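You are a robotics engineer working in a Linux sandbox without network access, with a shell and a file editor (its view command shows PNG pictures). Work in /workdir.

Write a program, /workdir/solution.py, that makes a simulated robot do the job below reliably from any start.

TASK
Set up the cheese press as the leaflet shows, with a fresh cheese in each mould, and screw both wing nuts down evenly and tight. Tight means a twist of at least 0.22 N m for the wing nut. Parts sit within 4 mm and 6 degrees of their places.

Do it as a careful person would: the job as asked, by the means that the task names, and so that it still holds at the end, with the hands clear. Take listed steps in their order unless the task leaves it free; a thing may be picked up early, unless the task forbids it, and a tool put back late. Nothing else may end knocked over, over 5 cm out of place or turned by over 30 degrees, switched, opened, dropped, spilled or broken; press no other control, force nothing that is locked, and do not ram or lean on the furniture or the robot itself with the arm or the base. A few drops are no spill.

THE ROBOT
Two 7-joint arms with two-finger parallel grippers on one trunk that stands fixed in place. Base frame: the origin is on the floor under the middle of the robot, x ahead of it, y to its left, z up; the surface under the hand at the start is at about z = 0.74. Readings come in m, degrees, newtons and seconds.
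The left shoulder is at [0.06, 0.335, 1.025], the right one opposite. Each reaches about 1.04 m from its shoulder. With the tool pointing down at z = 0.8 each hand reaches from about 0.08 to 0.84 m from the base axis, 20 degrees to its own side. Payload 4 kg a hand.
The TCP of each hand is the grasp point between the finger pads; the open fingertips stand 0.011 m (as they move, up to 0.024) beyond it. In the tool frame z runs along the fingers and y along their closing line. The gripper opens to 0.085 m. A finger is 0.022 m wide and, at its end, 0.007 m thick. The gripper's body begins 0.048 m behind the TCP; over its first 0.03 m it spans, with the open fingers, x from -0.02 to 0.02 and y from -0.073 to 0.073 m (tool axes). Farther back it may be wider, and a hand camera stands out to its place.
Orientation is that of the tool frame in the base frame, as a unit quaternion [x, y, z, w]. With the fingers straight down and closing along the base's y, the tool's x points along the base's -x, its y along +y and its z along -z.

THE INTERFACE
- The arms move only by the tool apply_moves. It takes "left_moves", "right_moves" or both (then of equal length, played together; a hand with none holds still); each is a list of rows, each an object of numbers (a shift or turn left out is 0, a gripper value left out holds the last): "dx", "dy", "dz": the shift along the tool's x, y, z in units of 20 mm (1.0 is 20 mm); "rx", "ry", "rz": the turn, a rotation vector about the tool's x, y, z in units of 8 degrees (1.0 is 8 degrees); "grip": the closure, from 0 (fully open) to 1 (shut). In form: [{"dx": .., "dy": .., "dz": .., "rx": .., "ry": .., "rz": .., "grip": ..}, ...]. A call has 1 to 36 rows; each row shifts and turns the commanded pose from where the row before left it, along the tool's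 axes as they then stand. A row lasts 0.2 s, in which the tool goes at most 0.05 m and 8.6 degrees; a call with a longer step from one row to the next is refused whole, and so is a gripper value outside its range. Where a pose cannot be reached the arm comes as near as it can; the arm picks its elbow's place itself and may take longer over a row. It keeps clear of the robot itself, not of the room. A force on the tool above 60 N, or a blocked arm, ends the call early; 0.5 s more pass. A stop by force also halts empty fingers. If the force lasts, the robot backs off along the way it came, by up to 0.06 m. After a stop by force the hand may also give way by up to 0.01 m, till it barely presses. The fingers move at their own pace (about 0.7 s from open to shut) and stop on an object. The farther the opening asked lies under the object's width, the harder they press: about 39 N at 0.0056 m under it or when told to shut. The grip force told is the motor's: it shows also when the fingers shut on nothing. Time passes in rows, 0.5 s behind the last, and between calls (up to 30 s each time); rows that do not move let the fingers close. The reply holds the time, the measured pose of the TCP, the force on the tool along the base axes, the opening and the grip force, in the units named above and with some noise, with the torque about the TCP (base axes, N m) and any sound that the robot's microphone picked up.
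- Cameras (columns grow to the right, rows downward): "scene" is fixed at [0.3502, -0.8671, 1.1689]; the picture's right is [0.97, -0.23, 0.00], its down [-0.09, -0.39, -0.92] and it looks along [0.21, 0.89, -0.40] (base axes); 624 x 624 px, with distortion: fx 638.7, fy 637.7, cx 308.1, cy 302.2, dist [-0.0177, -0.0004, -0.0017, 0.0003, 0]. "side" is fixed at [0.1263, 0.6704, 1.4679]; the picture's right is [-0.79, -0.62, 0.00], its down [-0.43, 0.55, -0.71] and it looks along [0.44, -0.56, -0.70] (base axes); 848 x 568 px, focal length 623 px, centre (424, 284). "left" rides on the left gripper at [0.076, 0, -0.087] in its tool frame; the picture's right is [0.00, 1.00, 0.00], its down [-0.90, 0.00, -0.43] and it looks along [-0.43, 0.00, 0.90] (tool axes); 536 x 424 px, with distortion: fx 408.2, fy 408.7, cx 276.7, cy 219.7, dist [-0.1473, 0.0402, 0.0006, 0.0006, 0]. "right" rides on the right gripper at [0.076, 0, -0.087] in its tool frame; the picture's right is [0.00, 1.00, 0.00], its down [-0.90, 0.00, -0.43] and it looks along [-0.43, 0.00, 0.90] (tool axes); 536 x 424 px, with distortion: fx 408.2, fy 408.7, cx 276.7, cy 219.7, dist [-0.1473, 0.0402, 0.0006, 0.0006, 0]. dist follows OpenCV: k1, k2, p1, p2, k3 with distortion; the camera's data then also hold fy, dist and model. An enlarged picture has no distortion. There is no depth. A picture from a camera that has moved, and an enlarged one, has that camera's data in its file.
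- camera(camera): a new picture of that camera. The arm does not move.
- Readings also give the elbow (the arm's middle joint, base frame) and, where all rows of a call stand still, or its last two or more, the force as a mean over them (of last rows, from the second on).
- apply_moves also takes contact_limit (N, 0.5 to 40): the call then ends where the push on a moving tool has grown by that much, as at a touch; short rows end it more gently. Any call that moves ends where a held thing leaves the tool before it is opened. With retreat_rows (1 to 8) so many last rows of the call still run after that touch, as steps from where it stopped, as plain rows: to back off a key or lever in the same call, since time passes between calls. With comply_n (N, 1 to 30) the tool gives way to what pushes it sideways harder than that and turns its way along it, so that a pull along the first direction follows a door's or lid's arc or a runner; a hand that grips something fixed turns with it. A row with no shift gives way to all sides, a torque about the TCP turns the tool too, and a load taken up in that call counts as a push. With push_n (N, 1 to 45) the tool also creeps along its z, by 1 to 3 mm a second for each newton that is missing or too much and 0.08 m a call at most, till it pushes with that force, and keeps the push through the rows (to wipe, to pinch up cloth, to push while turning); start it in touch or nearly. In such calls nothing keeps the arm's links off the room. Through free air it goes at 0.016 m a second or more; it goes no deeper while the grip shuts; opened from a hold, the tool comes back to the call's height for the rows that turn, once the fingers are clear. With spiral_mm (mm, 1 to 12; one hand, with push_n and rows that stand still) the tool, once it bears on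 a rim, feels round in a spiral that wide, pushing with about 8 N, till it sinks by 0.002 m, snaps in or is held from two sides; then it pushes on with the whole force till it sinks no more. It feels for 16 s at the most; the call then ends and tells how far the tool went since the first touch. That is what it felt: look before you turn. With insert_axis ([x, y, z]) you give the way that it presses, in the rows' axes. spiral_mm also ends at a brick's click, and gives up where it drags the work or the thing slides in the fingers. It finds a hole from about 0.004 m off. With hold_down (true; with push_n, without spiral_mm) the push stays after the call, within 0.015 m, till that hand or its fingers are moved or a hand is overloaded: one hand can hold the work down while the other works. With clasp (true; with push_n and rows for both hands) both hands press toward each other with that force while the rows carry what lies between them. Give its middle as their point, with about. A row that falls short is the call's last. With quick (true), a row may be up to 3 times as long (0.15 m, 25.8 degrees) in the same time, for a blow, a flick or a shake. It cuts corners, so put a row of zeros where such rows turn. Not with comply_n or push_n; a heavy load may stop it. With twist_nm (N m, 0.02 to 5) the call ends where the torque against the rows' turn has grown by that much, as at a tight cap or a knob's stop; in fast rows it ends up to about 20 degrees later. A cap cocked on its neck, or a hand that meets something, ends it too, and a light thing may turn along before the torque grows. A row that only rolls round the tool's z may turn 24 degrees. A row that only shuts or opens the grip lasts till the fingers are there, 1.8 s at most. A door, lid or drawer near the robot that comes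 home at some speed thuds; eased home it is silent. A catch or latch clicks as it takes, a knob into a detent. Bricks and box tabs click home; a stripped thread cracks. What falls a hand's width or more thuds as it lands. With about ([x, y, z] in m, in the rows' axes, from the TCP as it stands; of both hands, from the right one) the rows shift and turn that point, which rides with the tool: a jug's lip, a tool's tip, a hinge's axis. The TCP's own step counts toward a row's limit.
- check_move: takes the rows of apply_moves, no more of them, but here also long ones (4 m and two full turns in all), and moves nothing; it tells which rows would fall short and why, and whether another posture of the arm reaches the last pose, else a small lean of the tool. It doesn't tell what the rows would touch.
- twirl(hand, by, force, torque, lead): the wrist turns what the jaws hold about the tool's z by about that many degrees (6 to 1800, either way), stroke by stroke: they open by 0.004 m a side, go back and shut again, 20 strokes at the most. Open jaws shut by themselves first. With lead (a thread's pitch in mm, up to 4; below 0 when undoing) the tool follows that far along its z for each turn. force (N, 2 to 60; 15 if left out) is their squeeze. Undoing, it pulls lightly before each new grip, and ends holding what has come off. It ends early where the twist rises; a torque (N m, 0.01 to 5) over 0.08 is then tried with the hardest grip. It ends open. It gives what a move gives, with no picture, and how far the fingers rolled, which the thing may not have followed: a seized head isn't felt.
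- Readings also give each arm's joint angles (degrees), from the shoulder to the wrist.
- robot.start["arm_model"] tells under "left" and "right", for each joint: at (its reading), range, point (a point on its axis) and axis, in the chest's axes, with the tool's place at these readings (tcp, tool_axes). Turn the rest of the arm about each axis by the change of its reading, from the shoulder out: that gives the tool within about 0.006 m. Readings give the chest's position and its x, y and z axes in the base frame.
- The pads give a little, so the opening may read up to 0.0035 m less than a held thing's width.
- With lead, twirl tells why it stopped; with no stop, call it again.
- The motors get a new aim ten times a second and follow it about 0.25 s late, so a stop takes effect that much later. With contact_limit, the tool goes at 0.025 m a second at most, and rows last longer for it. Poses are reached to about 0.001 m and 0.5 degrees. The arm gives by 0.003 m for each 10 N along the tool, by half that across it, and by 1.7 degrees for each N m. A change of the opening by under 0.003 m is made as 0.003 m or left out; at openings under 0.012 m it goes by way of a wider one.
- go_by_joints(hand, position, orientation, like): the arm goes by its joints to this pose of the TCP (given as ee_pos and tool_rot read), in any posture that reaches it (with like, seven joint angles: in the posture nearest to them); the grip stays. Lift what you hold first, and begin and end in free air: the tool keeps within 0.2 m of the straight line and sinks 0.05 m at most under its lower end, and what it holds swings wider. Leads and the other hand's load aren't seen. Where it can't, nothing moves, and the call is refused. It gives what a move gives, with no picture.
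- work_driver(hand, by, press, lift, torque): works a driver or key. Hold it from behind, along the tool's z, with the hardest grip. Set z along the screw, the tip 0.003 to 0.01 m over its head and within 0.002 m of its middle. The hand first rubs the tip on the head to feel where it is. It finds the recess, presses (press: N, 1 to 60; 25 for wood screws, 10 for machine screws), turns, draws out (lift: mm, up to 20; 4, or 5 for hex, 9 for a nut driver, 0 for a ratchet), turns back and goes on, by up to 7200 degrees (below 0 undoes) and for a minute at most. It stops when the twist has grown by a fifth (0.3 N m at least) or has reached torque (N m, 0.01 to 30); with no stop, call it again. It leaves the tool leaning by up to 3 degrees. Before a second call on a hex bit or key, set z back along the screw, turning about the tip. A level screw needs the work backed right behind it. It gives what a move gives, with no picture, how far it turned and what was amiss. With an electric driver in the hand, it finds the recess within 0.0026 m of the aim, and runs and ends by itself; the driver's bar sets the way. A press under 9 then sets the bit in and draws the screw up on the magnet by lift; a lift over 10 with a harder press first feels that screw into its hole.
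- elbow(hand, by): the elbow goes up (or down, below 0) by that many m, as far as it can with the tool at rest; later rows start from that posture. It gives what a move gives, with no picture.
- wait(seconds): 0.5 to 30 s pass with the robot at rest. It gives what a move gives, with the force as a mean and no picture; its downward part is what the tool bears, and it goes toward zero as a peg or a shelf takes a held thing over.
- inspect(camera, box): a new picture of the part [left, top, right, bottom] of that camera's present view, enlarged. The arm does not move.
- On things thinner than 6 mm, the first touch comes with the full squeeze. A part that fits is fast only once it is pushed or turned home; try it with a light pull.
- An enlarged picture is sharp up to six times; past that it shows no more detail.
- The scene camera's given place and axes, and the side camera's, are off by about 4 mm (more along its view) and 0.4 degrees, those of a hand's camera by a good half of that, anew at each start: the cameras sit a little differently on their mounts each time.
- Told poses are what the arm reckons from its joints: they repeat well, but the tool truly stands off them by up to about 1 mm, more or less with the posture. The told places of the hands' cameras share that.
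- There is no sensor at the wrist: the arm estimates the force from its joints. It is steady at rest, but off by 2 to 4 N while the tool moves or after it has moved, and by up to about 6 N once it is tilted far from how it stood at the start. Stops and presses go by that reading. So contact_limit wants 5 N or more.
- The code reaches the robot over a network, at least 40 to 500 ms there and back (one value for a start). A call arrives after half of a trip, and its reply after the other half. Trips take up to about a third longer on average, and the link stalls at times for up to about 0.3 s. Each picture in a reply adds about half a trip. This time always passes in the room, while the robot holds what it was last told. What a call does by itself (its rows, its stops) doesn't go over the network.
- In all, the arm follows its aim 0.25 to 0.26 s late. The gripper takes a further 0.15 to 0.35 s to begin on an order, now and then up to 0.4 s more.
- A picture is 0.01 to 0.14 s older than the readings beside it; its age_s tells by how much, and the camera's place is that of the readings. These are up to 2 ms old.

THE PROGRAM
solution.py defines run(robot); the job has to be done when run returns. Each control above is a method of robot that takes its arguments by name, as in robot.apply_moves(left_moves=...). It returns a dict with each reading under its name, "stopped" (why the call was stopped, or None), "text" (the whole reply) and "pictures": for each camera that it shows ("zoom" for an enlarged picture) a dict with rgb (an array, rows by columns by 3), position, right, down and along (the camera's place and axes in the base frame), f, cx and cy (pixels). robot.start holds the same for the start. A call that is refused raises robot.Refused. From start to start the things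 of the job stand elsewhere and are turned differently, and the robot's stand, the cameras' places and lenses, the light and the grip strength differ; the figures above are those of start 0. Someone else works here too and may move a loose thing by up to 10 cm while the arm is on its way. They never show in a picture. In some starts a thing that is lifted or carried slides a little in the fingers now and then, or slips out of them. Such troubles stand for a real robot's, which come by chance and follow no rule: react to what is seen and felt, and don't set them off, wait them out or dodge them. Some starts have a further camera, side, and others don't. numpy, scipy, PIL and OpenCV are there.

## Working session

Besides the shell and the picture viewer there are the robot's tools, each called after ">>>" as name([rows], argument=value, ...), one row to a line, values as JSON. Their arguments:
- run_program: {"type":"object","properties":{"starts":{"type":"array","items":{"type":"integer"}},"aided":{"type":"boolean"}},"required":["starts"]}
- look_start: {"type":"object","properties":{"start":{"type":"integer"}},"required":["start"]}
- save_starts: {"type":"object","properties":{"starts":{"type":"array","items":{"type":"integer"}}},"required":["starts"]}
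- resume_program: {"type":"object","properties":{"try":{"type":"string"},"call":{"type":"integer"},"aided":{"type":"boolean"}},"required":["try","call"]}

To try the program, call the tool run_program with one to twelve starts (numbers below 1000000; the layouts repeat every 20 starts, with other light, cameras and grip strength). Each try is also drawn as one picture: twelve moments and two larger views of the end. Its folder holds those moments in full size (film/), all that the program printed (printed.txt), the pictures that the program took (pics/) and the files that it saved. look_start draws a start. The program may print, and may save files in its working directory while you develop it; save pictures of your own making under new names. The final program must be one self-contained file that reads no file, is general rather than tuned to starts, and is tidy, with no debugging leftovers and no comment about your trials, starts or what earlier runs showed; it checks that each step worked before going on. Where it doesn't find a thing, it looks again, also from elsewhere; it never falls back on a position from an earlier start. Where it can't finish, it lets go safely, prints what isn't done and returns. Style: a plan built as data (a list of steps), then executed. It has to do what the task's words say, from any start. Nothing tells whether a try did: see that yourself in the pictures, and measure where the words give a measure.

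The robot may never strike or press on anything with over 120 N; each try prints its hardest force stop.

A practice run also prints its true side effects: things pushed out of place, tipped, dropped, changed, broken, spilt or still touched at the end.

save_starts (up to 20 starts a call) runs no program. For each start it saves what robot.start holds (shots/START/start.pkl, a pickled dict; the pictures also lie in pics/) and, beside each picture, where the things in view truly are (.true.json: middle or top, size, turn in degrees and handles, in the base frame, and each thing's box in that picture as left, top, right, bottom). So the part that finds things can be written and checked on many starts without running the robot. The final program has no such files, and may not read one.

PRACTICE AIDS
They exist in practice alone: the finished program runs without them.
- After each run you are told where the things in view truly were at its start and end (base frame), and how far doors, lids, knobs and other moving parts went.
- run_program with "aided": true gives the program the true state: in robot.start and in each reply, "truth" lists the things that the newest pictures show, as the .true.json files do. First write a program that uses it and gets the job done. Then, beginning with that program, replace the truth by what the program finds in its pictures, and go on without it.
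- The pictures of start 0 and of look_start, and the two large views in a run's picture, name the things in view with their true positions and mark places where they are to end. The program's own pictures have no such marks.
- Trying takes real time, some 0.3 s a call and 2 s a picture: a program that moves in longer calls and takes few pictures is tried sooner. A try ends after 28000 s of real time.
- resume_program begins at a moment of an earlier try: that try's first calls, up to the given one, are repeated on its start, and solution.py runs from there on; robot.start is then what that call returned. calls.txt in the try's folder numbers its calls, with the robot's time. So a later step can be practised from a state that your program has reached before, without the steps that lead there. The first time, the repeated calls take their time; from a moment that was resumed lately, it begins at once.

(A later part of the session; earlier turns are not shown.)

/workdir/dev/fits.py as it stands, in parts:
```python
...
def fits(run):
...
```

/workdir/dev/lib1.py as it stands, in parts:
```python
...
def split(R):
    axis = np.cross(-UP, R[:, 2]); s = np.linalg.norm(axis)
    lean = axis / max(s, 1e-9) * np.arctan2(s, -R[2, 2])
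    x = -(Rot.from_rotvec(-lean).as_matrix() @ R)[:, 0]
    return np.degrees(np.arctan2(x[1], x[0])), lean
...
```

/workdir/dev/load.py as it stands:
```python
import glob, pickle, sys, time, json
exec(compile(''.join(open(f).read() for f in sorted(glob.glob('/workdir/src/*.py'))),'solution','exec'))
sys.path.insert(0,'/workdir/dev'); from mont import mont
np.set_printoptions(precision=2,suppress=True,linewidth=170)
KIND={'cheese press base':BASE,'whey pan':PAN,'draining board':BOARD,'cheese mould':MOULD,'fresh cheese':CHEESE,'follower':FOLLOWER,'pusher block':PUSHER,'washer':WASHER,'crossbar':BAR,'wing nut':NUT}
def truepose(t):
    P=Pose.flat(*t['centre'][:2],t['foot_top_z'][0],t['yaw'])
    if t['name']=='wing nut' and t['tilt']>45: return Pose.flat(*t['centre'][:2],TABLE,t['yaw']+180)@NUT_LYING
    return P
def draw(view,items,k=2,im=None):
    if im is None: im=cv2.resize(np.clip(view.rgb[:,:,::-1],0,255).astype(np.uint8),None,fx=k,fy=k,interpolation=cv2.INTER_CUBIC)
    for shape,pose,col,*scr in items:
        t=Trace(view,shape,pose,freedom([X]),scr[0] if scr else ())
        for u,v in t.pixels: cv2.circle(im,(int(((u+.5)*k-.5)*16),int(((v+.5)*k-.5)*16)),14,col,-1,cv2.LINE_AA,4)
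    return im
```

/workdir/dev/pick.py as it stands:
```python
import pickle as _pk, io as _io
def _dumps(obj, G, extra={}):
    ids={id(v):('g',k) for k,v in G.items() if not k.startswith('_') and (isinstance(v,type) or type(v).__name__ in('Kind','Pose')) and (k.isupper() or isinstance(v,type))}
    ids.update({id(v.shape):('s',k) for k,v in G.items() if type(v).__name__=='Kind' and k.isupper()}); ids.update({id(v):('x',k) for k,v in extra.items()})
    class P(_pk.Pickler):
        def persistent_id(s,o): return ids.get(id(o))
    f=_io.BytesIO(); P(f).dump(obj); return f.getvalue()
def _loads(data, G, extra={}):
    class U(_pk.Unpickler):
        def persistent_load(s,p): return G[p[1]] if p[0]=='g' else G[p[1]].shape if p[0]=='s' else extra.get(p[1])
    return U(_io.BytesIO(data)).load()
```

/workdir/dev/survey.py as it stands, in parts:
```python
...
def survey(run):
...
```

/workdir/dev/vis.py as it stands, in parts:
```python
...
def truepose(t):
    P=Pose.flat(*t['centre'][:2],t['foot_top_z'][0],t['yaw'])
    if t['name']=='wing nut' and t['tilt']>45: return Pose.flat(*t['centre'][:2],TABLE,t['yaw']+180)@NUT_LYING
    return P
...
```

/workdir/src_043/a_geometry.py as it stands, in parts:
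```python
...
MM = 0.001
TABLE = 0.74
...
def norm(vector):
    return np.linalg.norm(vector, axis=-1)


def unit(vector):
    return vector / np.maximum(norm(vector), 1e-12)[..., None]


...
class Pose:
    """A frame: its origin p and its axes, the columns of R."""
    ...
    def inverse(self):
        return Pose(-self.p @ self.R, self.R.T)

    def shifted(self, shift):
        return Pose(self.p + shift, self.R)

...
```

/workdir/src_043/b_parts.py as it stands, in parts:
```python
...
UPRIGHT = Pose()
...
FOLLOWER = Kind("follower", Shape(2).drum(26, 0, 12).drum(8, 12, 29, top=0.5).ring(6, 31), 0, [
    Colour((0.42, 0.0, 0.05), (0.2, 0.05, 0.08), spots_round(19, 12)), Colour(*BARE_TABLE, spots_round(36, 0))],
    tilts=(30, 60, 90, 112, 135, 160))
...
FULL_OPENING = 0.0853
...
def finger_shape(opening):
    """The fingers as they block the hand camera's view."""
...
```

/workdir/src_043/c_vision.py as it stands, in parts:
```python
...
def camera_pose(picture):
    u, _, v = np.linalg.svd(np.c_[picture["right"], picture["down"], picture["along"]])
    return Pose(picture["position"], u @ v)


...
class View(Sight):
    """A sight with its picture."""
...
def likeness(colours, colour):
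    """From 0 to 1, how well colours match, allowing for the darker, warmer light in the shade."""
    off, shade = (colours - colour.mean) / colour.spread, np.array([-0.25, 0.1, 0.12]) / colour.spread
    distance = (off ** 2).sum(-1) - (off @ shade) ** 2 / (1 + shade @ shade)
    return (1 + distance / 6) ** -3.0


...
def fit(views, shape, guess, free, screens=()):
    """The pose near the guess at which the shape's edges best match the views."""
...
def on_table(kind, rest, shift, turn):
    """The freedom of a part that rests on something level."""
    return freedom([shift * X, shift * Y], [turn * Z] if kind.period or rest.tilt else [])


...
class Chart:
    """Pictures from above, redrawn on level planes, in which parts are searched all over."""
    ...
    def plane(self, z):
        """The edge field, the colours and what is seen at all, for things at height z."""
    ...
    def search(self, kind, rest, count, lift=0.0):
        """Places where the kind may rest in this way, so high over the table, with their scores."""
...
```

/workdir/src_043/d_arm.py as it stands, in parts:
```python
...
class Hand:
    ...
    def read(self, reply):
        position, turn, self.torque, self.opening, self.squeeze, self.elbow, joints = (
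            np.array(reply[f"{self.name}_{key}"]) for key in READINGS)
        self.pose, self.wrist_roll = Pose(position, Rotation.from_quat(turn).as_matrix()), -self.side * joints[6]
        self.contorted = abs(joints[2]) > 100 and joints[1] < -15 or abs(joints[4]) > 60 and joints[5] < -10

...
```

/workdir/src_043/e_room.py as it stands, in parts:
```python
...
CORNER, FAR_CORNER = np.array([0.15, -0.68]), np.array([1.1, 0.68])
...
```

View /tmp/m.png

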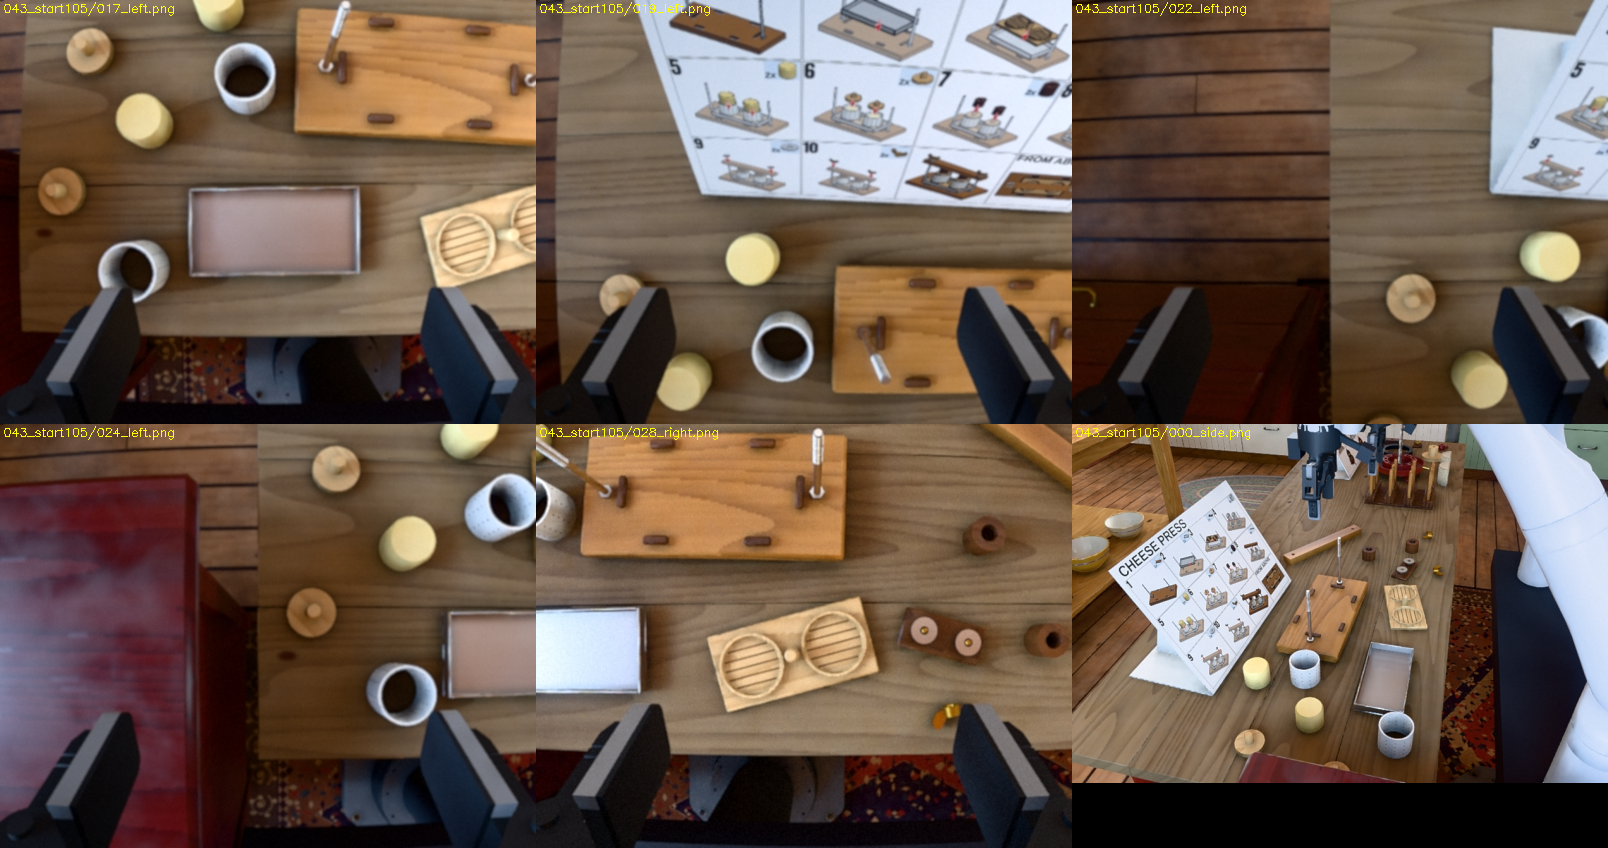

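```bash
cd /workdir; cat > dev/u1.py <<'E'
exec(open('/workdir/dev/fits.py').read())
import re
def survey_views(run,rounds=1):
    """views of the survey(s) of a run"""
    L=open(f'/workdir/runs/{run}/log.txt').read().split('\n'); offs=[(int(l.split()[0]),np.array(re.search(r'moved \((.*?)\)',l)[1].split(),float)/1000) for l in L if 'calibrate pads' in l]
    gap=np.argmax(np.diff([n for n,_ in offs]))+1; off={'left':np.mean([o for _,o in offs[:gap]][-2:],0),'right':np.mean([o for _,o in offs[gap:]][-2:],0)}
    files=[x for x in sorted(glob.glob(f'/workdir/runs/{run}/pics/*.png'),key=lambda x:int(x.split('/')[-1].split('_')[0])) if '/000_' not in x and ('left' in x or 'right' in x)]
    told=Pose((.076,0,-.087),np.c_[(0,1,0),unit(np.array([-.9026,0,-.4305])),unit(np.array([-.4305,0,.9026]))]); views=[]
    for x in files:
        j=json.load(open(x[:-4]+'.json'))
        if abs(j['position'][2]-1.19)<.03 and j['along'][2]<-.97 and len(views)<8*rounds:
            p=dict(j,rgb=np.array(Image.open(x).convert('RGB'))); tool=camera_pose(p)@told.inverse()
            views.append(View(p,tool@told.shifted(-off['right' if 'right' in x else 'left']),[(finger_shape(FULL_OPENING),tool)]))
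    return views
def layout(run):
    s=int(run.split('start')[1])%20; T={}
    for f in glob.glob(f'/workdir/shots/{s}/pics/*.true.json'):
        for t in json.load(open(f))['things']: T[t['name'],tuple(t['centre'])]=t
    return [t for t in T.values() if t['name'] in KIND]
if __name__=='__main__':
    run=sys.argv[1]; V=survey_views(run,3); T=[truepose(t) for t in layout(run) if t['name']=='follower']
    for r in range(3):
        views=V[8*r:8*r+8]; chart=Chart(views,CORNER,FAR_CORNER)
        for score,guess in chart.search(FOLLOWER,UPRIGHT,6):
            F=fit(views,FOLLOWER.shape,guess,on_table(FOLLOWER,UPRIGHT,.006,6)); print(r,guess.p,'score %.3f q %.2f -> %.2f'%(score,F.quality,np.sqrt(score*F.quality)),'TRUE'*int(min(norm(F.pose.p-t.p) for t in T)<.01))
        for t in T:
            for c in FOLLOWER.colours:
                sp=t(np.array(c.spots)*MM); cells_=np.round((sp[:,:2]-CORNER)/chart.CELL).astype(int); col=chart.plane(np.round((sp[:,2].mean()-TABLE)/.004)*.004)[1][cells_[:,1],cells_[:,0]]
                print('   ',t.p,col.mean(0),'likeness %.2f'%likeness(col,c).mean())
E
python dev/u1.py 043_start105
```

```text
0 [0.6  0.35 0.74] score 0.593 q 0.56 -> 0.58 TRUE
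0 [0.64 0.2  0.74] score 0.219 q 0.27 -> 0.24 
0 [ 0.72 -0.27  0.74] score 0.177 q 0.21 -> 0.19 
0 [ 0.38 -0.08  0.74] score 0.176 q 0.37 -> 0.25 
0 [ 0.35 -0.06  0.74] score 0.167 q 0.32 -> 0.23 
0 [ 0.42 -0.17  0.74] score 0.165 q 0.29 -> 0.22 
    [0.43 0.38 0.74] [0.06 0.13 0.28] likeness 0.39
    [0.43 0.38 0.74] [-0.67  0.22  0.5 ] likeness 0.07
    [0.59 0.35 0.74] [ 0.5  -0.03  0.04] likeness 0.90
    [0.59 0.35 0.74] [-0.22  0.03  0.08] likeness 0.78
1 [0.6  0.35 0.74] score 0.563 q 0.53 -> 0.54 TRUE
1 [0.64 0.2  0.74] score 0.224 q 0.30 -> 0.26 
1 [ 0.72 -0.27  0.74] score 0.188 q 0.21 -> 0.20 
1 [ 0.41 -0.17  0.74] score 0.169 q 0.35 -> 0.24 
1 [ 0.37 -0.08  0.74] score 0.159 q 0.38 -> 0.24 
1 [ 0.38 -0.19  0.74] score 0.158 q 0.33 -> 0.23 
    [0.43 0.38 0.74] [0.03 0.14 0.31] likeness 0.31
    [0.43 0.38 0.74] [-0.7   0.23  0.55] likeness 0.05
    [0.59 0.35 0.74] [ 0.51 -0.05  0.04] likeness 0.82
    [0.59 0.35 0.74] [-0.23  0.02  0.1 ] likeness 0.71
2 [0.6  0.35 0.74] score 0.603 q 0.56 -> 0.58 TRUE
2 [ 0.72 -0.27  0.74] score 0.206 q 0.24 -> 0.22 
2 [ 0.39 -0.17  0.74] score 0.177 q 0.36 -> 0.25 
2 [0.51 0.28 0.74] score 0.175 q 0.25 -> 0.21 
2 [ 0.38 -0.08  0.74] score 0.169 q 0.37 -> 0.25 
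2 [ 0.35 -0.06  0.74] score 0.157 q 0.29 -> 0.21 
    [0.43 0.38 0.74] [0.03 0.15 0.31] likeness 0.29
    [0.43 0.38 0.74] [-0.71  0.23  0.55] likeness 0.05
    [0.59 0.35 0.74] [ 0.47 -0.02  0.03] likeness 0.94
    [0.59 0.35 0.74] [-0.26  0.05  0.09] likeness 0.75
```

```bash
cd /workdir; grep -l "stock" runs/0{23,24,25,26,28,30,32,34,35,38,41,42,43}_start*/log.txt 2>/dev/null | wc -l; grep "NONE" runs/0{30,32,34,35,38,41,42,43}_start*/log.txt | awk '{printf "%s ", $1; for(i=2;i<=NF;i++) if($i ~ /NONE/) printf "%s ", $i; print ""}'; for s in 100 103 106 108; do echo == $s; grep -B9 "stays" runs/043_start$s/log.txt | grep -v locate | cut -c1-170 | head -42; done
```

```text
104
runs/030_start0/log.txt:101 mould:NONE 
runs/030_start0/log.txt:118 mould:NONE 
runs/030_start0/log.txt:136 mould:NONE 
runs/030_start0/log.txt:154 mould:NONE 
runs/030_start14/log.txt:103 mould:NONE 
runs/030_start14/log.txt:120 mould:NONE 
runs/030_start14/log.txt:145 mould:NONE 
runs/030_start14/log.txt:162 mould:NONE 
runs/030_start14/log.txt:180 mould:NONE 
runs/030_start14/log.txt:198 mould:NONE 
runs/030_start5/log.txt:28 n:NONE 
runs/032_start25/log.txt:28 n:NONE 
runs/043_start105/log.txt:28 follow:NONE 
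runs/043_start105/log.txt:46 follow:NONE 
runs/043_start105/log.txt:71 follow:NONE 
== 100
223 473s    #65 check_hold crossbar q 0.76 seen 0.37 doubt 0.59 dist 178 moved (-0.2 1.0 0.0) (0.4 0.0 0.1) 
223 473s    #65 check_hold crossbar q 0.75 seen 0.34 doubt 0.73 dist 178 moved (-0.2 0.6 -0.2) (0.3 0.0 0.2) 
223 473s    #65 check_hold crossbar q 0.77 seen 0.36 doubt 0.64 dist 179 moved (-0.2 0.7 2.8) (0.4 0.0 0.1) 
225 479s    feel off (0.1 0.0 -0.1) rot (0.5 -0.0 0.0) F [ 0.2  0.2 -0.2]
226 479s    #66 check_hold crossbar q 0.78 seen 0.35 doubt 0.63 dist 178 moved (0.1 0.3 1.7) (2.2 0.0 -0.2) 
226 479s    #66 check_hold crossbar q 0.79 seen 0.35 doubt 0.66 dist 178 moved (0.1 0.5 2.0) (2.5 0.0 -0.2) 
226 479s    #66 check_hold crossbar q 0.80 seen 0.35 doubt 0.67 dist 179 moved (-0.0 1.0 4.9) (2.9 0.0 -0.1) 
226 479s TROUBLE Trouble the crossbar stays 8.6 mm above its place
--
229 483s    #67 check_hold crossbar q 0.77 seen 0.35 doubt 0.70 dist 178 moved (0.0 0.2 -0.2) (0.0 0.0 -0.0) 
229 483s    #67 check_hold crossbar q 0.74 seen 0.38 doubt 0.66 dist 179 moved (-0.0 1.2 4.6) (2.8 0.0 -0.1) 
231 489s    feel off (-0.1 0.1 0.9) rot (0.5 0.1 -0.0) F [ 0.7 -0.2  1. ]
232 489s    #68 check_hold crossbar q 0.78 seen 0.35 doubt 0.67 dist 178 moved (0.0 0.2 1.6) (1.8 0.1 -0.0) 
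232 489s    #68 check_hold crossbar q 0.79 seen 0.35 doubt 0.71 dist 178 moved (0.0 0.4 1.8) (2.1 0.1 -0.0) 
232 489s    #68 check_hold crossbar q 0.79 seen 0.34 doubt 0.75 dist 179 moved (-0.0 1.5 6.4) (4.8 0.2 -0.1) 
232 489s TROUBLE Trouble the crossbar stays 8.8 mm above its place
--
235 494s    #69 check_hold crossbar q 0.77 seen 0.34 doubt 0.73 dist 177 moved (0.0 -0.1 -0.1) (-0.1 -0.0 -0.0) 
235 494s    #69 check_hold crossbar q 0.76 seen 0.34 doubt 0.74 dist 179 moved (0.0 1.5 6.0) (4.5 0.1 -0.1) 
237 499s    stop stopped in row 10 (right hand): CONTACT F [1.9, -0.2, -1.7] Tz -0.04
237 499s    feel off (-0.4 0.6 5.2) rot (-0.1 -0.0 0.1) F [ 1.9 -0.2 -1.7]
238 499s    #70 check_hold crossbar q 0.72 seen 0.34 doubt 0.69 dist 177 moved (0.0 -0.1 0.7) (0.8 0.0 -0.0) 
238 499s    #70 check_hold crossbar q 0.73 seen 0.34 doubt 0.72 dist 177 moved (0.0 0.1 0.9) (1.0 0.0 -0.1) 
238 499s    #70 check_hold crossbar q 0.73 seen 0.33 doubt 0.78 dist 179 moved (0.1 1.5 6.9) (5.4 0.1 -0.2) 
238 499s TROUBLE Trouble the crossbar stays 8.0 mm above its place
== 103
55 132s    held 0.0133 34.4
57 136s    #18 check_hold draining board q 0.43 seen 0.56 doubt 0.27 dist 144 moved (0.4 -0.3 -1.2) (-0.1 -0.1 -4.3) 
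57 136s    #18 check_hold draining board q 0.51 seen 0.56 doubt 0.26 dist 144 moved (0.2 -0.1 -1.6) (-0.4 -0.4 -4.7) 
57 136s    #18 check_hold draining board q 0.52 seen 0.56 doubt 0.26 dist 146 moved (0.6 -0.5 1.4) (-0.4 -0.4 -4.7) 
59 141s    feel off (1.0 0.1 2.6) rot (-0.8 0.1 0.3) F [ 3.  -0.8  4. ]
60 141s    #19 check_hold draining board q 0.49 seen 0.54 doubt 0.27 dist 145 moved (0.4 -0.5 1.1) (-0.2 -0.2 -1.6) 
60 141s    #19 check_hold draining board q 0.44 seen 0.55 doubt 0.31 dist 145 moved (0.3 -0.7 0.4) (-0.7 -0.8 -1.4) 
60 141s    #19 check_hold draining board q 0.45 seen 0.55 doubt 0.30 dist 146 moved (1.0 -1.1 1.3) (-1.4 -1.7 -6.1) 
60 141s TROUBLE Trouble the draining board stays 4.4 mm above its place
63 145s    #20 check_hold draining board q 0.52 seen 0.55 doubt 0.26 dist 144 moved (-0.3 0.1 -0.8) (-0.3 -0.4 0.0) 
63 145s    #20 check_hold draining board q 0.53 seen 0.55 doubt 0.26 dist 144 moved (-0.2 0.2 -1.0) (-0.4 -0.5 0.0) 
63 145s    #20 check_hold draining board q 0.53 seen 0.56 doubt 0.25 dist 146 moved (0.8 -0.7 1.4) (-1.0 -1.2 -6.3) 
64 149s    feel off (0.5 0.5 3.1) rot (-0.7 0.1 0.0) F [0.8 0.3 5.3]
65 149s    #21 check_hold draining board q 0.48 seen 0.55 doubt 0.28 dist 144 moved (0.5 -0.6 -0.7) (-1.1 -1.5 -0.6) 
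65 149s    #21 check_hold draining board q 0.45 seen 0.56 doubt 0.34 dist 144 moved (1.6 -1.1 -2.2) (-3.9 -5.1 -0.0) 
65 149s    #21 check_hold draining board q 0.49 seen 0.53 doubt 0.35 dist 146 moved (1.5 -1.5 0.8) (-2.7 -3.4 -6.8) 
65 149s TROUBLE Trouble the draining board stays 4.9 mm above its place
68 153s    #22 check_hold draining board q 0.52 seen 0.55 doubt 0.24 dist 145 moved (-0.2 0.4 0.3) (0.4 0.6 0.0) 
68 153s    #22 check_hold draining board q 0.52 seen 0.55 doubt 0.26 dist 145 moved (-0.2 0.4 0.4) (0.5 0.6 0.0) 
68 153s    #22 check_hold draining board q 0.52 seen 0.56 doubt 0.25 dist 146 moved (1.1 -1.0 1.3) (-1.7 -1.7 -6.9) 
69 157s    feel off (0.7 0.0 3.4) rot (-0.5 0.3 -0.2) F [2.3 0.5 3.2]
70 157s    #23 check_hold draining board q 0.53 seen 0.53 doubt 0.25 dist 145 moved (0.4 -0.4 0.8) (-0.3 -0.3 -0.7) 
70 157s    #23 check_hold draining board q 0.53 seen 0.55 doubt 0.24 dist 145 moved (0.5 -0.4 0.9) (-0.3 -0.4 -0.7) 
70 157s    #23 check_hold draining board q 0.48 seen 0.54 doubt 0.28 dist 146 moved (1.3 -1.5 1.5) (-2.2 -2.4 -7.5) 
70 157s TROUBLE Trouble the draining board stays 4.4 mm above its place
--
165 338s    held 0.0157 35.1
167 342s    #53 check_hold follower q 0.56 seen 0.66 doubt 0.43 dist 142 moved (0.1 -0.1 -0.5) (0.2 0.1 -0.0) 
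167 342s    #53 check_hold follower q 0.57 seen 0.67 doubt 0.50 dist 142 moved (-0.1 0.0 -0.8) (0.3 0.2 -0.0) 
167 342s    #53 check_hold follower q 0.57 seen 0.67 doubt 0.49 dist 145 moved (-0.2 0.3 2.3) (0.3 0.2 -0.0) 
168 346s    feel off (0.3 0.2 0.0) rot (-0.2 -0.1 -0.0) F [ 3.8 -1.5 -0.7]
169 346s    #54 check_hold follower q 0.56 seen 0.63 doubt 0.43 dist 142 moved (0.0 -0.2 0.1) (0.2 0.1 0.0) 
169 346s    #54 check_hold follower q 0.61 seen 0.57 doubt 0.57 dist 142 moved (1.5 -2.5 2.0) (5.1 3.1 0.0) 
169 346s    #54 check_hold follower q 0.60 seen 0.59 doubt 0.56 dist 145 moved (1.2 -2.2 4.1) (5.8 3.5 0.0) 
169 346s TROUBLE Trouble the follower stays 3.8 mm above its place
172 350s    #55 check_hold follower q 0.41 seen 0.67 doubt 0.48 dist 139 moved (-0.2 0.4 -0.4) (-0.0 -0.0 -0.0) 
172 350s    #55 check_hold follower q 0.41 seen 0.67 doubt 0.62 dist 139 moved (-0.5 0.7 -1.1) (0.3 0.3 0.0) 
172 350s    #55 check_hold follower q 0.61 seen 0.67 doubt 0.48 dist 145 moved (-0.6 0.5 2.1) (0.4 0.4 0.0) 
174 355s    feel off (0.5 -0.2 -0.0) rot (-0.1 -0.1 0.0) F [4.1 0.9 1.6]
175 355s    #56 check_hold follower q 0.58 seen 0.60 doubt 0.44 dist 143 moved (0.3 -0.1 0.2) (-0.0 -0.0 -0.0) 
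175 355s    #56 check_hold follower q 0.65 seen 0.59 doubt 0.52 dist 143 moved (2.2 -1.3 1.8) (3.8 4.0 0.0) 
175 355s    #56 check_hold follower q 0.65 seen 0.59 doubt 0.52 dist 145 moved (1.8 -1.0 3.9) (4.1 4.3 0.0) 
== 106
43 124s    #14 check_hold whey pan q 0.74 seen 0.24 doubt 0.77 dist 160 moved (-0.5 0.8 1.6) (-0.1 -0.0 -0.3) 
45 133s    stop stopped in row 11 (left hand): CONTACT F [-2.2, -2.9, -1.1] Tz 0.26
45 133s    feel off (0.5 0.2 4.8) rot (0.1 -0.0 -0.2) F [-2.2 -2.9 -1.1]
46 133s    #15 check_hold whey pan q 0.71 seen 0.26 doubt 0.63 dist 159 moved (-0.1 0.0 -0.2) (0.1 0.0 0.1) 
46 133s    #15 check_hold whey pan q 0.72 seen 0.26 doubt 0.72 dist 159 moved (0.6 0.0 0.4) (0.2 0.0 0.4) 
46 133s    #15 check_hold whey pan q 0.74 seen 0.24 doubt 0.92 dist 160 moved (0.3 0.5 2.5) (-0.5 -0.1 0.0) 
46 133s TROUBLE Trouble the whey pan stays 3.9 mm above its place
--
220 494s    #62 check_hold crossbar q 0.77 seen 0.27 doubt 1.03 dist 169 moved (-0.2 1.5 -0.3) (0.4 0.1 -0.0) 
220 494s    #62 check_hold crossbar q 0.81 seen 0.27 doubt 1.30 dist 169 moved (-0.2 1.5 -1.3) (0.0 0.0 -0.1) 
220 494s    #62 check_hold crossbar q 0.81 seen 0.27 doubt 1.29 dist 170 moved (-0.2 1.6 0.7) (-0.1 -0.0 -0.0) 
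222 500s    feel off (0.5 -0.1 2.4) rot (1.0 0.2 -0.4) F [-0.5 -2.3  2.7]
223 500s    #63 check_hold crossbar q 0.71 seen 0.27 doubt 1.07 dist 170 moved (-0.1 -0.3 -0.1) (0.2 0.0 0.1) 
223 500s    #63 check_hold crossbar q 0.69 seen 0.27 doubt 1.48 dist 170 moved (-0.1 -0.0 -0.1) (0.4 0.1 0.1) 
223 500s    #63 check_hold crossbar q 0.70 seen 0.27 doubt 1.39 dist 170 moved (-0.3 1.3 1.4) (0.6 0.1 0.1) 
223 500s TROUBLE Trouble the crossbar stays 5.1 mm above its place
== 108
155 330s    held 0.0155 41.6
157 333s    #45 check_hold follower q 0.60 seen 0.66 doubt 0.44 dist 146 moved (0.1 0.0 -0.9) (0.1 0.1 0.0) 
157 333s    #45 check_hold follower q 0.64 seen 0.66 doubt 0.50 dist 146 moved (-0.4 0.2 -1.7) (0.3 0.4 0.0) 
157 333s    #45 check_hold follower q 0.53 seen 0.65 doubt 0.59 dist 148 moved (-0.8 0.6 0.4) (5.0 8.3 0.0) 
158 336s    feel off (0.3 -0.5 -0.2) rot (0.1 -0.0 -0.2) F [-1.4 -0.6 -1.6]
159 336s    #46 check_hold follower q 0.61 seen 0.61 doubt 0.44 dist 147 moved (0.1 -0.1 0.0) (0.1 0.1 0.0) 
159 336s    #46 check_hold follower q 0.67 seen 0.58 doubt 0.52 dist 147 moved (2.0 -0.9 1.4) (2.9 4.8 0.0) 
159 336s    #46 check_hold follower q 0.67 seen 0.59 doubt 0.52 dist 148 moved (1.1 -0.4 3.4) (3.0 5.0 0.0) 
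159 336s TROUBLE Trouble the follower stays 3.0 mm above its place
162 341s    #47 check_hold follower q 0.46 seen 0.67 doubt 0.48 dist 145 moved (-0.0 -0.1 0.0) (0.1 0.0 0.0) 
162 341s    #47 check_hold follower q 0.46 seen 0.67 doubt 0.62 dist 145 moved (-0.1 -0.1 0.1) (0.1 0.0 0.0) 
162 341s    #47 check_hold follower q 0.39 seen 0.66 doubt 0.81 dist 148 moved (1.5 -4.0 -1.2) (9.6 2.4 0.0) 
163 344s    feel off (0.6 -0.6 3.0) rot (0.1 -0.2 -0.0) F [-1.3 -1.9  1.9]
164 344s    #48 check_hold follower q 0.45 seen 0.63 doubt 0.49 dist 145 moved (-0.1 0.3 0.1) (0.3 0.1 0.0) 
164 344s    #48 check_hold follower q 0.61 seen 0.56 doubt 0.56 dist 145 moved (-0.1 1.0 -1.3) (8.2 2.1 0.0) 
164 344s    #48 check_hold follower q 0.50 seen 0.61 doubt 0.69 dist 148 moved (-0.5 1.5 0.4) (10.1 2.5 0.0) 
164 344s TROUBLE Trouble the follower stays 4.8 mm above its place
167 350s    #49 check_hold follower q 0.45 seen 0.69 doubt 0.52 dist 146 moved (-1.8 1.5 -0.5) (0.4 0.4 0.0) 
167 350s    #49 check_hold follower q 0.59 seen 0.65 doubt 0.53 dist 146 moved (-1.3 0.9 -0.7) (-9.2 -8.9 -0.0) 
167 350s    #49 check_hold follower q 0.60 seen 0.66 doubt 0.52 dist 148 moved (-1.4 1.5 1.4) (1.1 1.0 0.0) 
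169 356s    feel off (0.6 -0.0 -0.4) rot (-0.2 -0.0 -0.1) F [-1.4 -0.7 -0.3]
170 356s    #50 check_hold follower q 0.56 seen 0.60 doubt 0.46 dist 148 moved (0.1 -0.3 0.2) (0.0 0.0 -0.0) 
170 356s    #50 check_hold follower q 0.67 seen 0.58 doubt 0.54 dist 148 moved (1.4 -2.1 2.0) (3.6 3.5 -0.0) 
170 356s    #50 check_hold follower q 0.67 seen 0.57 doubt 0.54 dist 148 moved (0.2 -0.9 3.8) (4.7 4.6 -0.0) 
170 356s TROUBLE Trouble the follower stays 3.4 mm above its place
173 360s    #51 check_hold follower q 0.46 seen 0.70 doubt 0.48 dist 145 moved (-0.1 -0.2 0.1) (0.1 0.1 -0.0) 
173 360s    #51 check_hold follower q 0.46 seen 0.66 doubt 0.61 dist 145 moved (0.2 -0.1 0.4) (-0.1 -0.1 0.0) 
173 360s    #51 check_hold follower q 0.42 seen 0.68 doubt 0.63 dist 148 moved (2.8 -3.1 1.1) (8.1 7.8 -0.0) 
174 363s    feel off (0.6 -0.4 3.1) rot (-0.1 -0.2 -0.1) F [-0.2 -0.8  3.7]
175 363s    #52 check_hold follower q 0.45 seen 0.67 doubt 0.48 dist 145 moved (-0.3 0.3 0.3) (0.3 0.3 0.0) 
175 363s    #52 check_hold follower q 0.56 seen 0.60 doubt 0.57 dist 145 moved (-0.5 0.9 -0.9) (5.1 4.9 0.0) 
175 363s    #52 check_hold follower q 0.59 seen 0.67 doubt 0.54 dist 148 moved (-0.1 -0.4 3.9) (8.5 8.2 0.0) 
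175 363s TROUBLE Trouble the follower stays 4.3 mm above its place
```

```bash
cd /workdir; wc -l src/*; cat src/e_room.py
```

```text
   255 src/a_geometry.py
   191 src/b_parts.py
   304 src/c_vision.py
   300 src/d_arm.py
   255 src/e_room.py
   211 src/f_planner.py
   251 src/g_pilot.py
   360 src/h_job.py
  2127 total


# ------------------------------------------------------------------------------------ the room

STOCK = [BASE, LEAFLET, BAR, PAN, BOARD] + 2 * [MOULD, CHEESE, FOLLOWER, PUSHER, WASHER, NUT]
CELL = 0.004
# The heights over the table of the faces on which a part may lie, and with those between them.
LEVELS = [height * MM for height in (0, 26, 38, 82, 88, 94, 124, 144)]
LIFTS = sorted(LEVELS + [height * MM for height in (13, 52, 67, 109, 155)])
CORNER, FAR_CORNER = np.array([0.15, -0.68]), np.array([1.1, 0.68])

Find = namedtuple("Find", "merit pose rest awry")


class Thing:
    """A thing on the table; its pose is None while it is not known or the thing is in a hand.
    After a fall it may lie awry: on anything, and only roughly as in its rest."""

    def __init__(self, kind, pose=None, rest=UPRIGHT):
        self.kind, self.pose, self.rest = kind, pose, rest
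        self.fitted, self.awry, self.last_seen = False, False, None

    @property
    def skin(self):
        return self.pose(self.kind.shape.skin)

    @property
    def middle(self):
        return self.pose(self.kind.shape.middle)

    def lose(self, near=None):
        self.last_seen, self.pose = self.pose.p if near is None else near, None
        self.fitted = self.awry = False

    def assume(self, find):
        self.pose, self.rest, self.awry = find.pose, find.rest, False
        if find.awry:
            self.lie_awry(find.pose)

    def lie_awry(self, pose):
        """Notes a pose with the rest that is nearest to it, in which the part's x axis is the level one."""
        rests = [rest for rest in (*self.kind.rests, *self.kind.tumbles) if rest is not ON_POST]
        self.rest, self.awry = min(rests, key=lambda rest: abs(rest.tilt - pose.tilt)), True
        tipped = Pose(pose.p, spin(Z, bearing(pose.R[:, 2]) - 90) @ spin(X, -pose.tilt))
        self.pose = pose if not self.rest.tilt else likest(self.kind, pose, tipped) if self.kind.period else tipped


def look_alikes(period, pose, rest=UPRIGHT):
    """The poses in which a part looks the same as in this one."""
    return [pose] if rest.tilt else [pose @ Pose(R=spin(Z, yaw)) for yaw in range(0, 360, period or 15)]


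def likest(kind, pose, model, rest=UPRIGHT):
    return max(look_alikes(kind.period, pose, rest), key=lambda alike: np.trace(alike.R.T @ model.R))


def levelled(pose, rest):
    """The pose without any lean, or without any roll about its own axis for a part that lies."""
    if not rest.tilt:
        return Pose.flat(*pose.p, pose.yaw)
    hub = pose(rest.local(rest.p[2] * Z))
    return Pose.flat(*(hub - rest.p[2] * Z), bearing(pose.R[:, 2]) - 90) @ rest


def cells(points):
    return np.round((points[..., :2].clip(CORNER, FAR_CORNER - CELL) - CORNER) / CELL).astype(np.int32)


def footprints(clouds):
    """A floor plan with each cloud's convex outline filled in."""
    plan = np.zeros(cells(FAR_CORNER)[::-1] + 1, np.uint8)
    for cloud in clouds:
        cv2.fillConvexPoly(plan, cv2.convexHull(cells(cloud)), 1)
    return plan


def plan_values(plan, points):
    return plan[tuple(cells(points).T[::-1])]


class Room:
    """What is known of the things on the table."""

    def __init__(self):
        self.things = [Thing(kind) for kind in STOCK]
        self.base, self.washer_rest = self.things[0], Thing(REST)
        self.press = []
        self.add_to_press(self.base)
        self.table, self.sides = np.zeros((0, 3)), (0.0, 0.0)

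    def known(self, without=()):
        return [thing for thing in (*self.things, self.washer_rest) if thing.pose and thing not in without]

    def loose(self, kind):
        return [thing for thing in self.things if thing.kind is kind and not thing.fitted]

    def nearest(self, kind, point):
        return min((part for part in self.press if part.kind is kind), key=lambda part: norm(part.pose.p - point))

    def part(self, kind, side):
        """The press's part of this kind on the left (1) or right (-1)."""
        return self.nearest(kind, self.base.pose(side * ROD * X))

    def screens(self, target=None):
        """What may hide the target; the base does not hide its own rods."""
        without = [target, self.base] if target and target.kind is ROD_END else [target]
        return [(thing.kind.shape, thing.pose) for thing in self.known(without)]

    def obstacles(self, without=()):
        return Obstacles([thing.skin for thing in self.known(without)], self.sides)

    def add_rods(self):
        self.base.pose = likest(BASE, self.base.pose, Pose(R=spin(Z, 90)))
        for side in (-1, 1):
            self.add_to_press(Thing(ROD_END, self.base.pose @ Pose((side * ROD, 0, ROD_TOP))))

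    def add_to_press(self, thing):
        thing.fitted = True
        self.press.append(thing)

    def place(self, thing, pose):
        """Notes a thing's pose; the press moves as a whole, and the washers' rest with a washer on it."""
        move = pose @ thing.pose.inverse()
        if thing.fitted and thing.kind is NUT:
            far_rod = 2 * self.base.pose.p - thing.pose.p
            swing = wrap(bearing(pose.p - far_rod) - bearing(thing.pose.p - far_rod))
            move = Pose(pose.p - thing.pose.p).turned(swing * Z, pose.p)
        if thing.fitted:
            for part in self.press:
                part.pose = move @ part.pose
        elif thing.rest is ON_POST and self.washer_rest.pose and norm(pose.p - thing.pose.p) > 0.003:
            self.washer_rest.pose = move @ self.washer_rest.pose
        thing.pose = pose

    def take_stock(self, views, wanted, least):
        """Searches views from above for the wanted things, which must not be known at present."""
        chart, finds = Chart(views, CORNER, FAR_CORNER), []
        for kind in dict.fromkeys(thing.kind for thing in wanted):
            for rest in kind.rests:
                for score, guess in chart.search(kind, rest, 2 * STOCK.count(kind) + 1):
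                    if score > 0.1:
                        found = fit(views, kind.shape, guess, on_table(kind, rest, 0.006, 6), self.screens())
                        finds.append((np.sqrt(score * found.quality), kind, rest, found.pose))
        for score, kind, rest, pose in sorted(finds, key=lambda find: -find[0]):
            missing = [thing for thing in wanted if thing.kind is kind and not thing.pose]
            taken = footprints(thing.skin for thing in self.known([self.washer_rest]))
            if missing and score > least and plan_values(taken, pose(kind.shape.skin)).mean() < 0.3:
                missing[0].pose, missing[0].rest = pose, rest
        posts = [thing.pose.p for thing in self.loose(WASHER) if thing.pose and thing.rest is ON_POST]
        if len(posts) == 2 and norm(posts[0] - posts[1]) < 0.06:
            self.washer_rest.pose = Pose.flat(*np.mean(posts, 0)[:2], TABLE, bearing(posts[0] - posts[1]))
        self.note_table()

    def whereabouts(self, views, thing, near, reach, heights=(0, 0)):
        """Where views suggest that a lost thing lies, in any way and about so high over the table; best first."""
        kind, count, reach = thing.kind, 3 + int(5 * reach), reach + thing.kind.shape.size.max() / 2
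        chart = Chart(views, np.maximum(near[:2] - reach, CORNER), np.minimum(near[:2] + reach, FAR_CORNER))
        lifts = [lift for lift in LIFTS if heights[0] - 0.005 < lift < heights[1] + 0.005]
        guesses = [(score if self.sides[0] < guess.p[1] < self.sides[1] else score / 2, guess, rest, lift in LEVELS)
                   for rest in (*kind.rests, *kind.tumbles) for lift in (lifts[:1] if rest is ON_POST else lifts)
                   for score, guess in chart.search(kind, rest, count, lift)
                   if score and self.may_lie(thing, guess, 0.011)]
        finds = []
        for score, guess, rest, on_a_face in sorted(guesses, key=lambda guess: -guess[0])[:15 + 2 * count]:
            trials = [(guess, anyhow(kind, guess, 0.008, 14), 1.0, True)]
            if on_a_face and rest in kind.rests:
                trials += [(guess, on_table(kind, rest, 0.006, 6), 1.1, False)]
            elif on_a_face and 89 < rest.tilt < 115 and not kind.period:
                turned = [guess.turned(yaw * Z, guess(kind.shape.middle)) for yaw in range(0, 360, 90)]
                trials += [(pose, on_table(kind, rest, 0.006, 22), 1.1, True) for pose in turned]
            for pose, free, weight, awry in trials:
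                found = fit(views, kind.shape, pose, free, self.screens())
                match = found.quality * min(1, found.seen / len(views) / 0.4)
                if self.may_lie(thing, found.pose):
                    finds.append(Find(weight * np.cbrt(score * match ** 2), found.pose, rest, awry))
        return sorted(finds, key=lambda find: -find.merit)

    def may_lie(self, thing, pose, leeway=0.005):
        """Whether a thing could lie there: on something, and not in anything."""
        shape = thing.kind.shape
        skin, middle = pose(shape.skin), pose(shape.middle)
        gap = skin[:, 2].min() - TABLE
        for other in self.known([thing]):
            if other.kind is thing.kind and norm(other.middle - middle) < max(0.025, 0.9 * shape.size.min()):
                return False
            gap = min(gap, shape.distance(pose.local(other.skin)), other.kind.shape.distance(other.pose.local(skin)))
        return abs(gap) < leeway

    def note_table(self):
        """All between the places where parts have been seen is table; furniture may stand close beside that."""
        points = np.vstack([self.table] + [thing.skin for thing in self.known() if thing.kind is not LEAFLET])
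        if len(points):
            right = points[:, 1].min() - (0.02 if len(self.table) else 0.09)
            self.sides = min(self.sides[0], right), max(self.sides[1], points[:, 1].max() + 0.02)
            self.table = points[cv2.convexHull(points[:, :2].astype(np.float32), returnPoints=False).ravel()]

    def free_table(self, without=()):
        """A floor plan of how far each place on the table is from the nearest thing."""
        things = footprints(thing.skin for thing in self.known(without))
        return cv2.distanceTransform(1 - things, cv2.DIST_L2, 3) * CELL * footprints([self.table])

    def detour(self, line):
        """The bend that keeps a load over free table and away from the rods, as far as that is worth it."""
        gaps, rods = self.free_table(), self.base.pose(RODS)

        def risk(bend):
            points = line + bend
            by_rod = norm(points[:, None, :2] - rods[:, :2]).min(1) < 0.09
            risks = 1 + 3 * (plan_values(gaps, points) < 0.025) + 4 * by_rod + 99 * (points[:, 0] < 0.27)
            return risks[1:] @ norm(np.diff(points, axis=0))

        bulges = itertools.product(np.arange(-4, 3) * 0.04, np.arange(-2, 3) * 0.04, [0])
        return min((np.outer(4 * SHARES * (1 - SHARES), bulge) for bulge in bulges), key=risk)

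    def free_spots(self, thing, rest):
        """Lists of poses in which the thing could be set down, one list for each place, the best place first."""
        gaps, skin = self.free_table([thing]), thing.kind.shape.skin[::3]
        period = 360 if rest.tilt else thing.kind.period
        spots = []
        for x, y in itertools.product(np.arange(0.28, 0.7, 0.025), np.arange(-0.35, 0.36, 0.05)):
            poses = [Pose.flat(x, y, TABLE, yaw) @ rest for yaw in range(0, period or 1, 30)]
            rooms = [plan_values(gaps, pose(skin)).min() for pose in poses]
            if max(rooms) > 0.012:
                merit = min(max(rooms), 0.07) - 0.08 * np.hypot(x - 0.42, y)
                spots.append((merit, [pose for pose, room in zip(poses, rooms) if room > 0.012]))
        return [poses for _, poses in sorted(spots, key=lambda spot: -spot[0])]


class Obstacles:
    """Points that a hand has to keep clear of, with the table and whatever stands to both sides of the parts."""

    def __init__(self, clouds, sides):
        self.points, self.sides = np.vstack([np.zeros((0, 3))] + clouds).T.astype(np.float32, order="C"), sides

    def gaps(self, tool, boxes, floor=TABLE):
        """For each box riding on the tool, how far it is from the nearest obstacle."""
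        centres, halves = (boxes[:, 1] + boxes[:, 0]) / 2, (boxes[:, 1] - boxes[:, 0]) / 2
        lows, highs = (tool(centres) + sign * halves @ np.abs(tool.R.T) for sign in (-1, 1))
        beside = np.minimum(lows[:, 1] - self.sides[0], self.sides[1] - highs[:, 1])
        gaps = np.minimum(lows[:, 2] - floor, np.maximum(beside, lows[:, 2] - TABLE - 0.24))
        near = ((self.points > lows.min(0)[:, None] - 0.035) & (self.points < highs.max(0)[:, None] + 0.035)).all(0)
        if near.any():
            x, y, z = (np.abs(along - centre[:, None]) - half[:, None]
                       for along, centre, half in zip(tool.local(self.points[:, near].T).T, centres.T, halves.T))
            gaps = np.minimum(gaps, np.maximum(np.maximum(x, y), z).min(1))
        return gaps

    def allow(self, tool, opening):
        """Whether a pose that has strayed from a planned one still leaves the hand some room."""
        return (self.gaps(tool, hand_boxes(opening)) > BOX_MARGINS / 3).all()

    def squeeze(self, tool, opening):
        """How cramped the empty hand is at a pose; infinite if it may touch something."""
        spare = self.gaps(tool, hand_boxes(opening)) - BOX_MARGINS
        return np.inf if spare.min() < 0 else 0.5 * ((1 - spare / 0.012).clip(0) ** 2)[::2].sum()
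```

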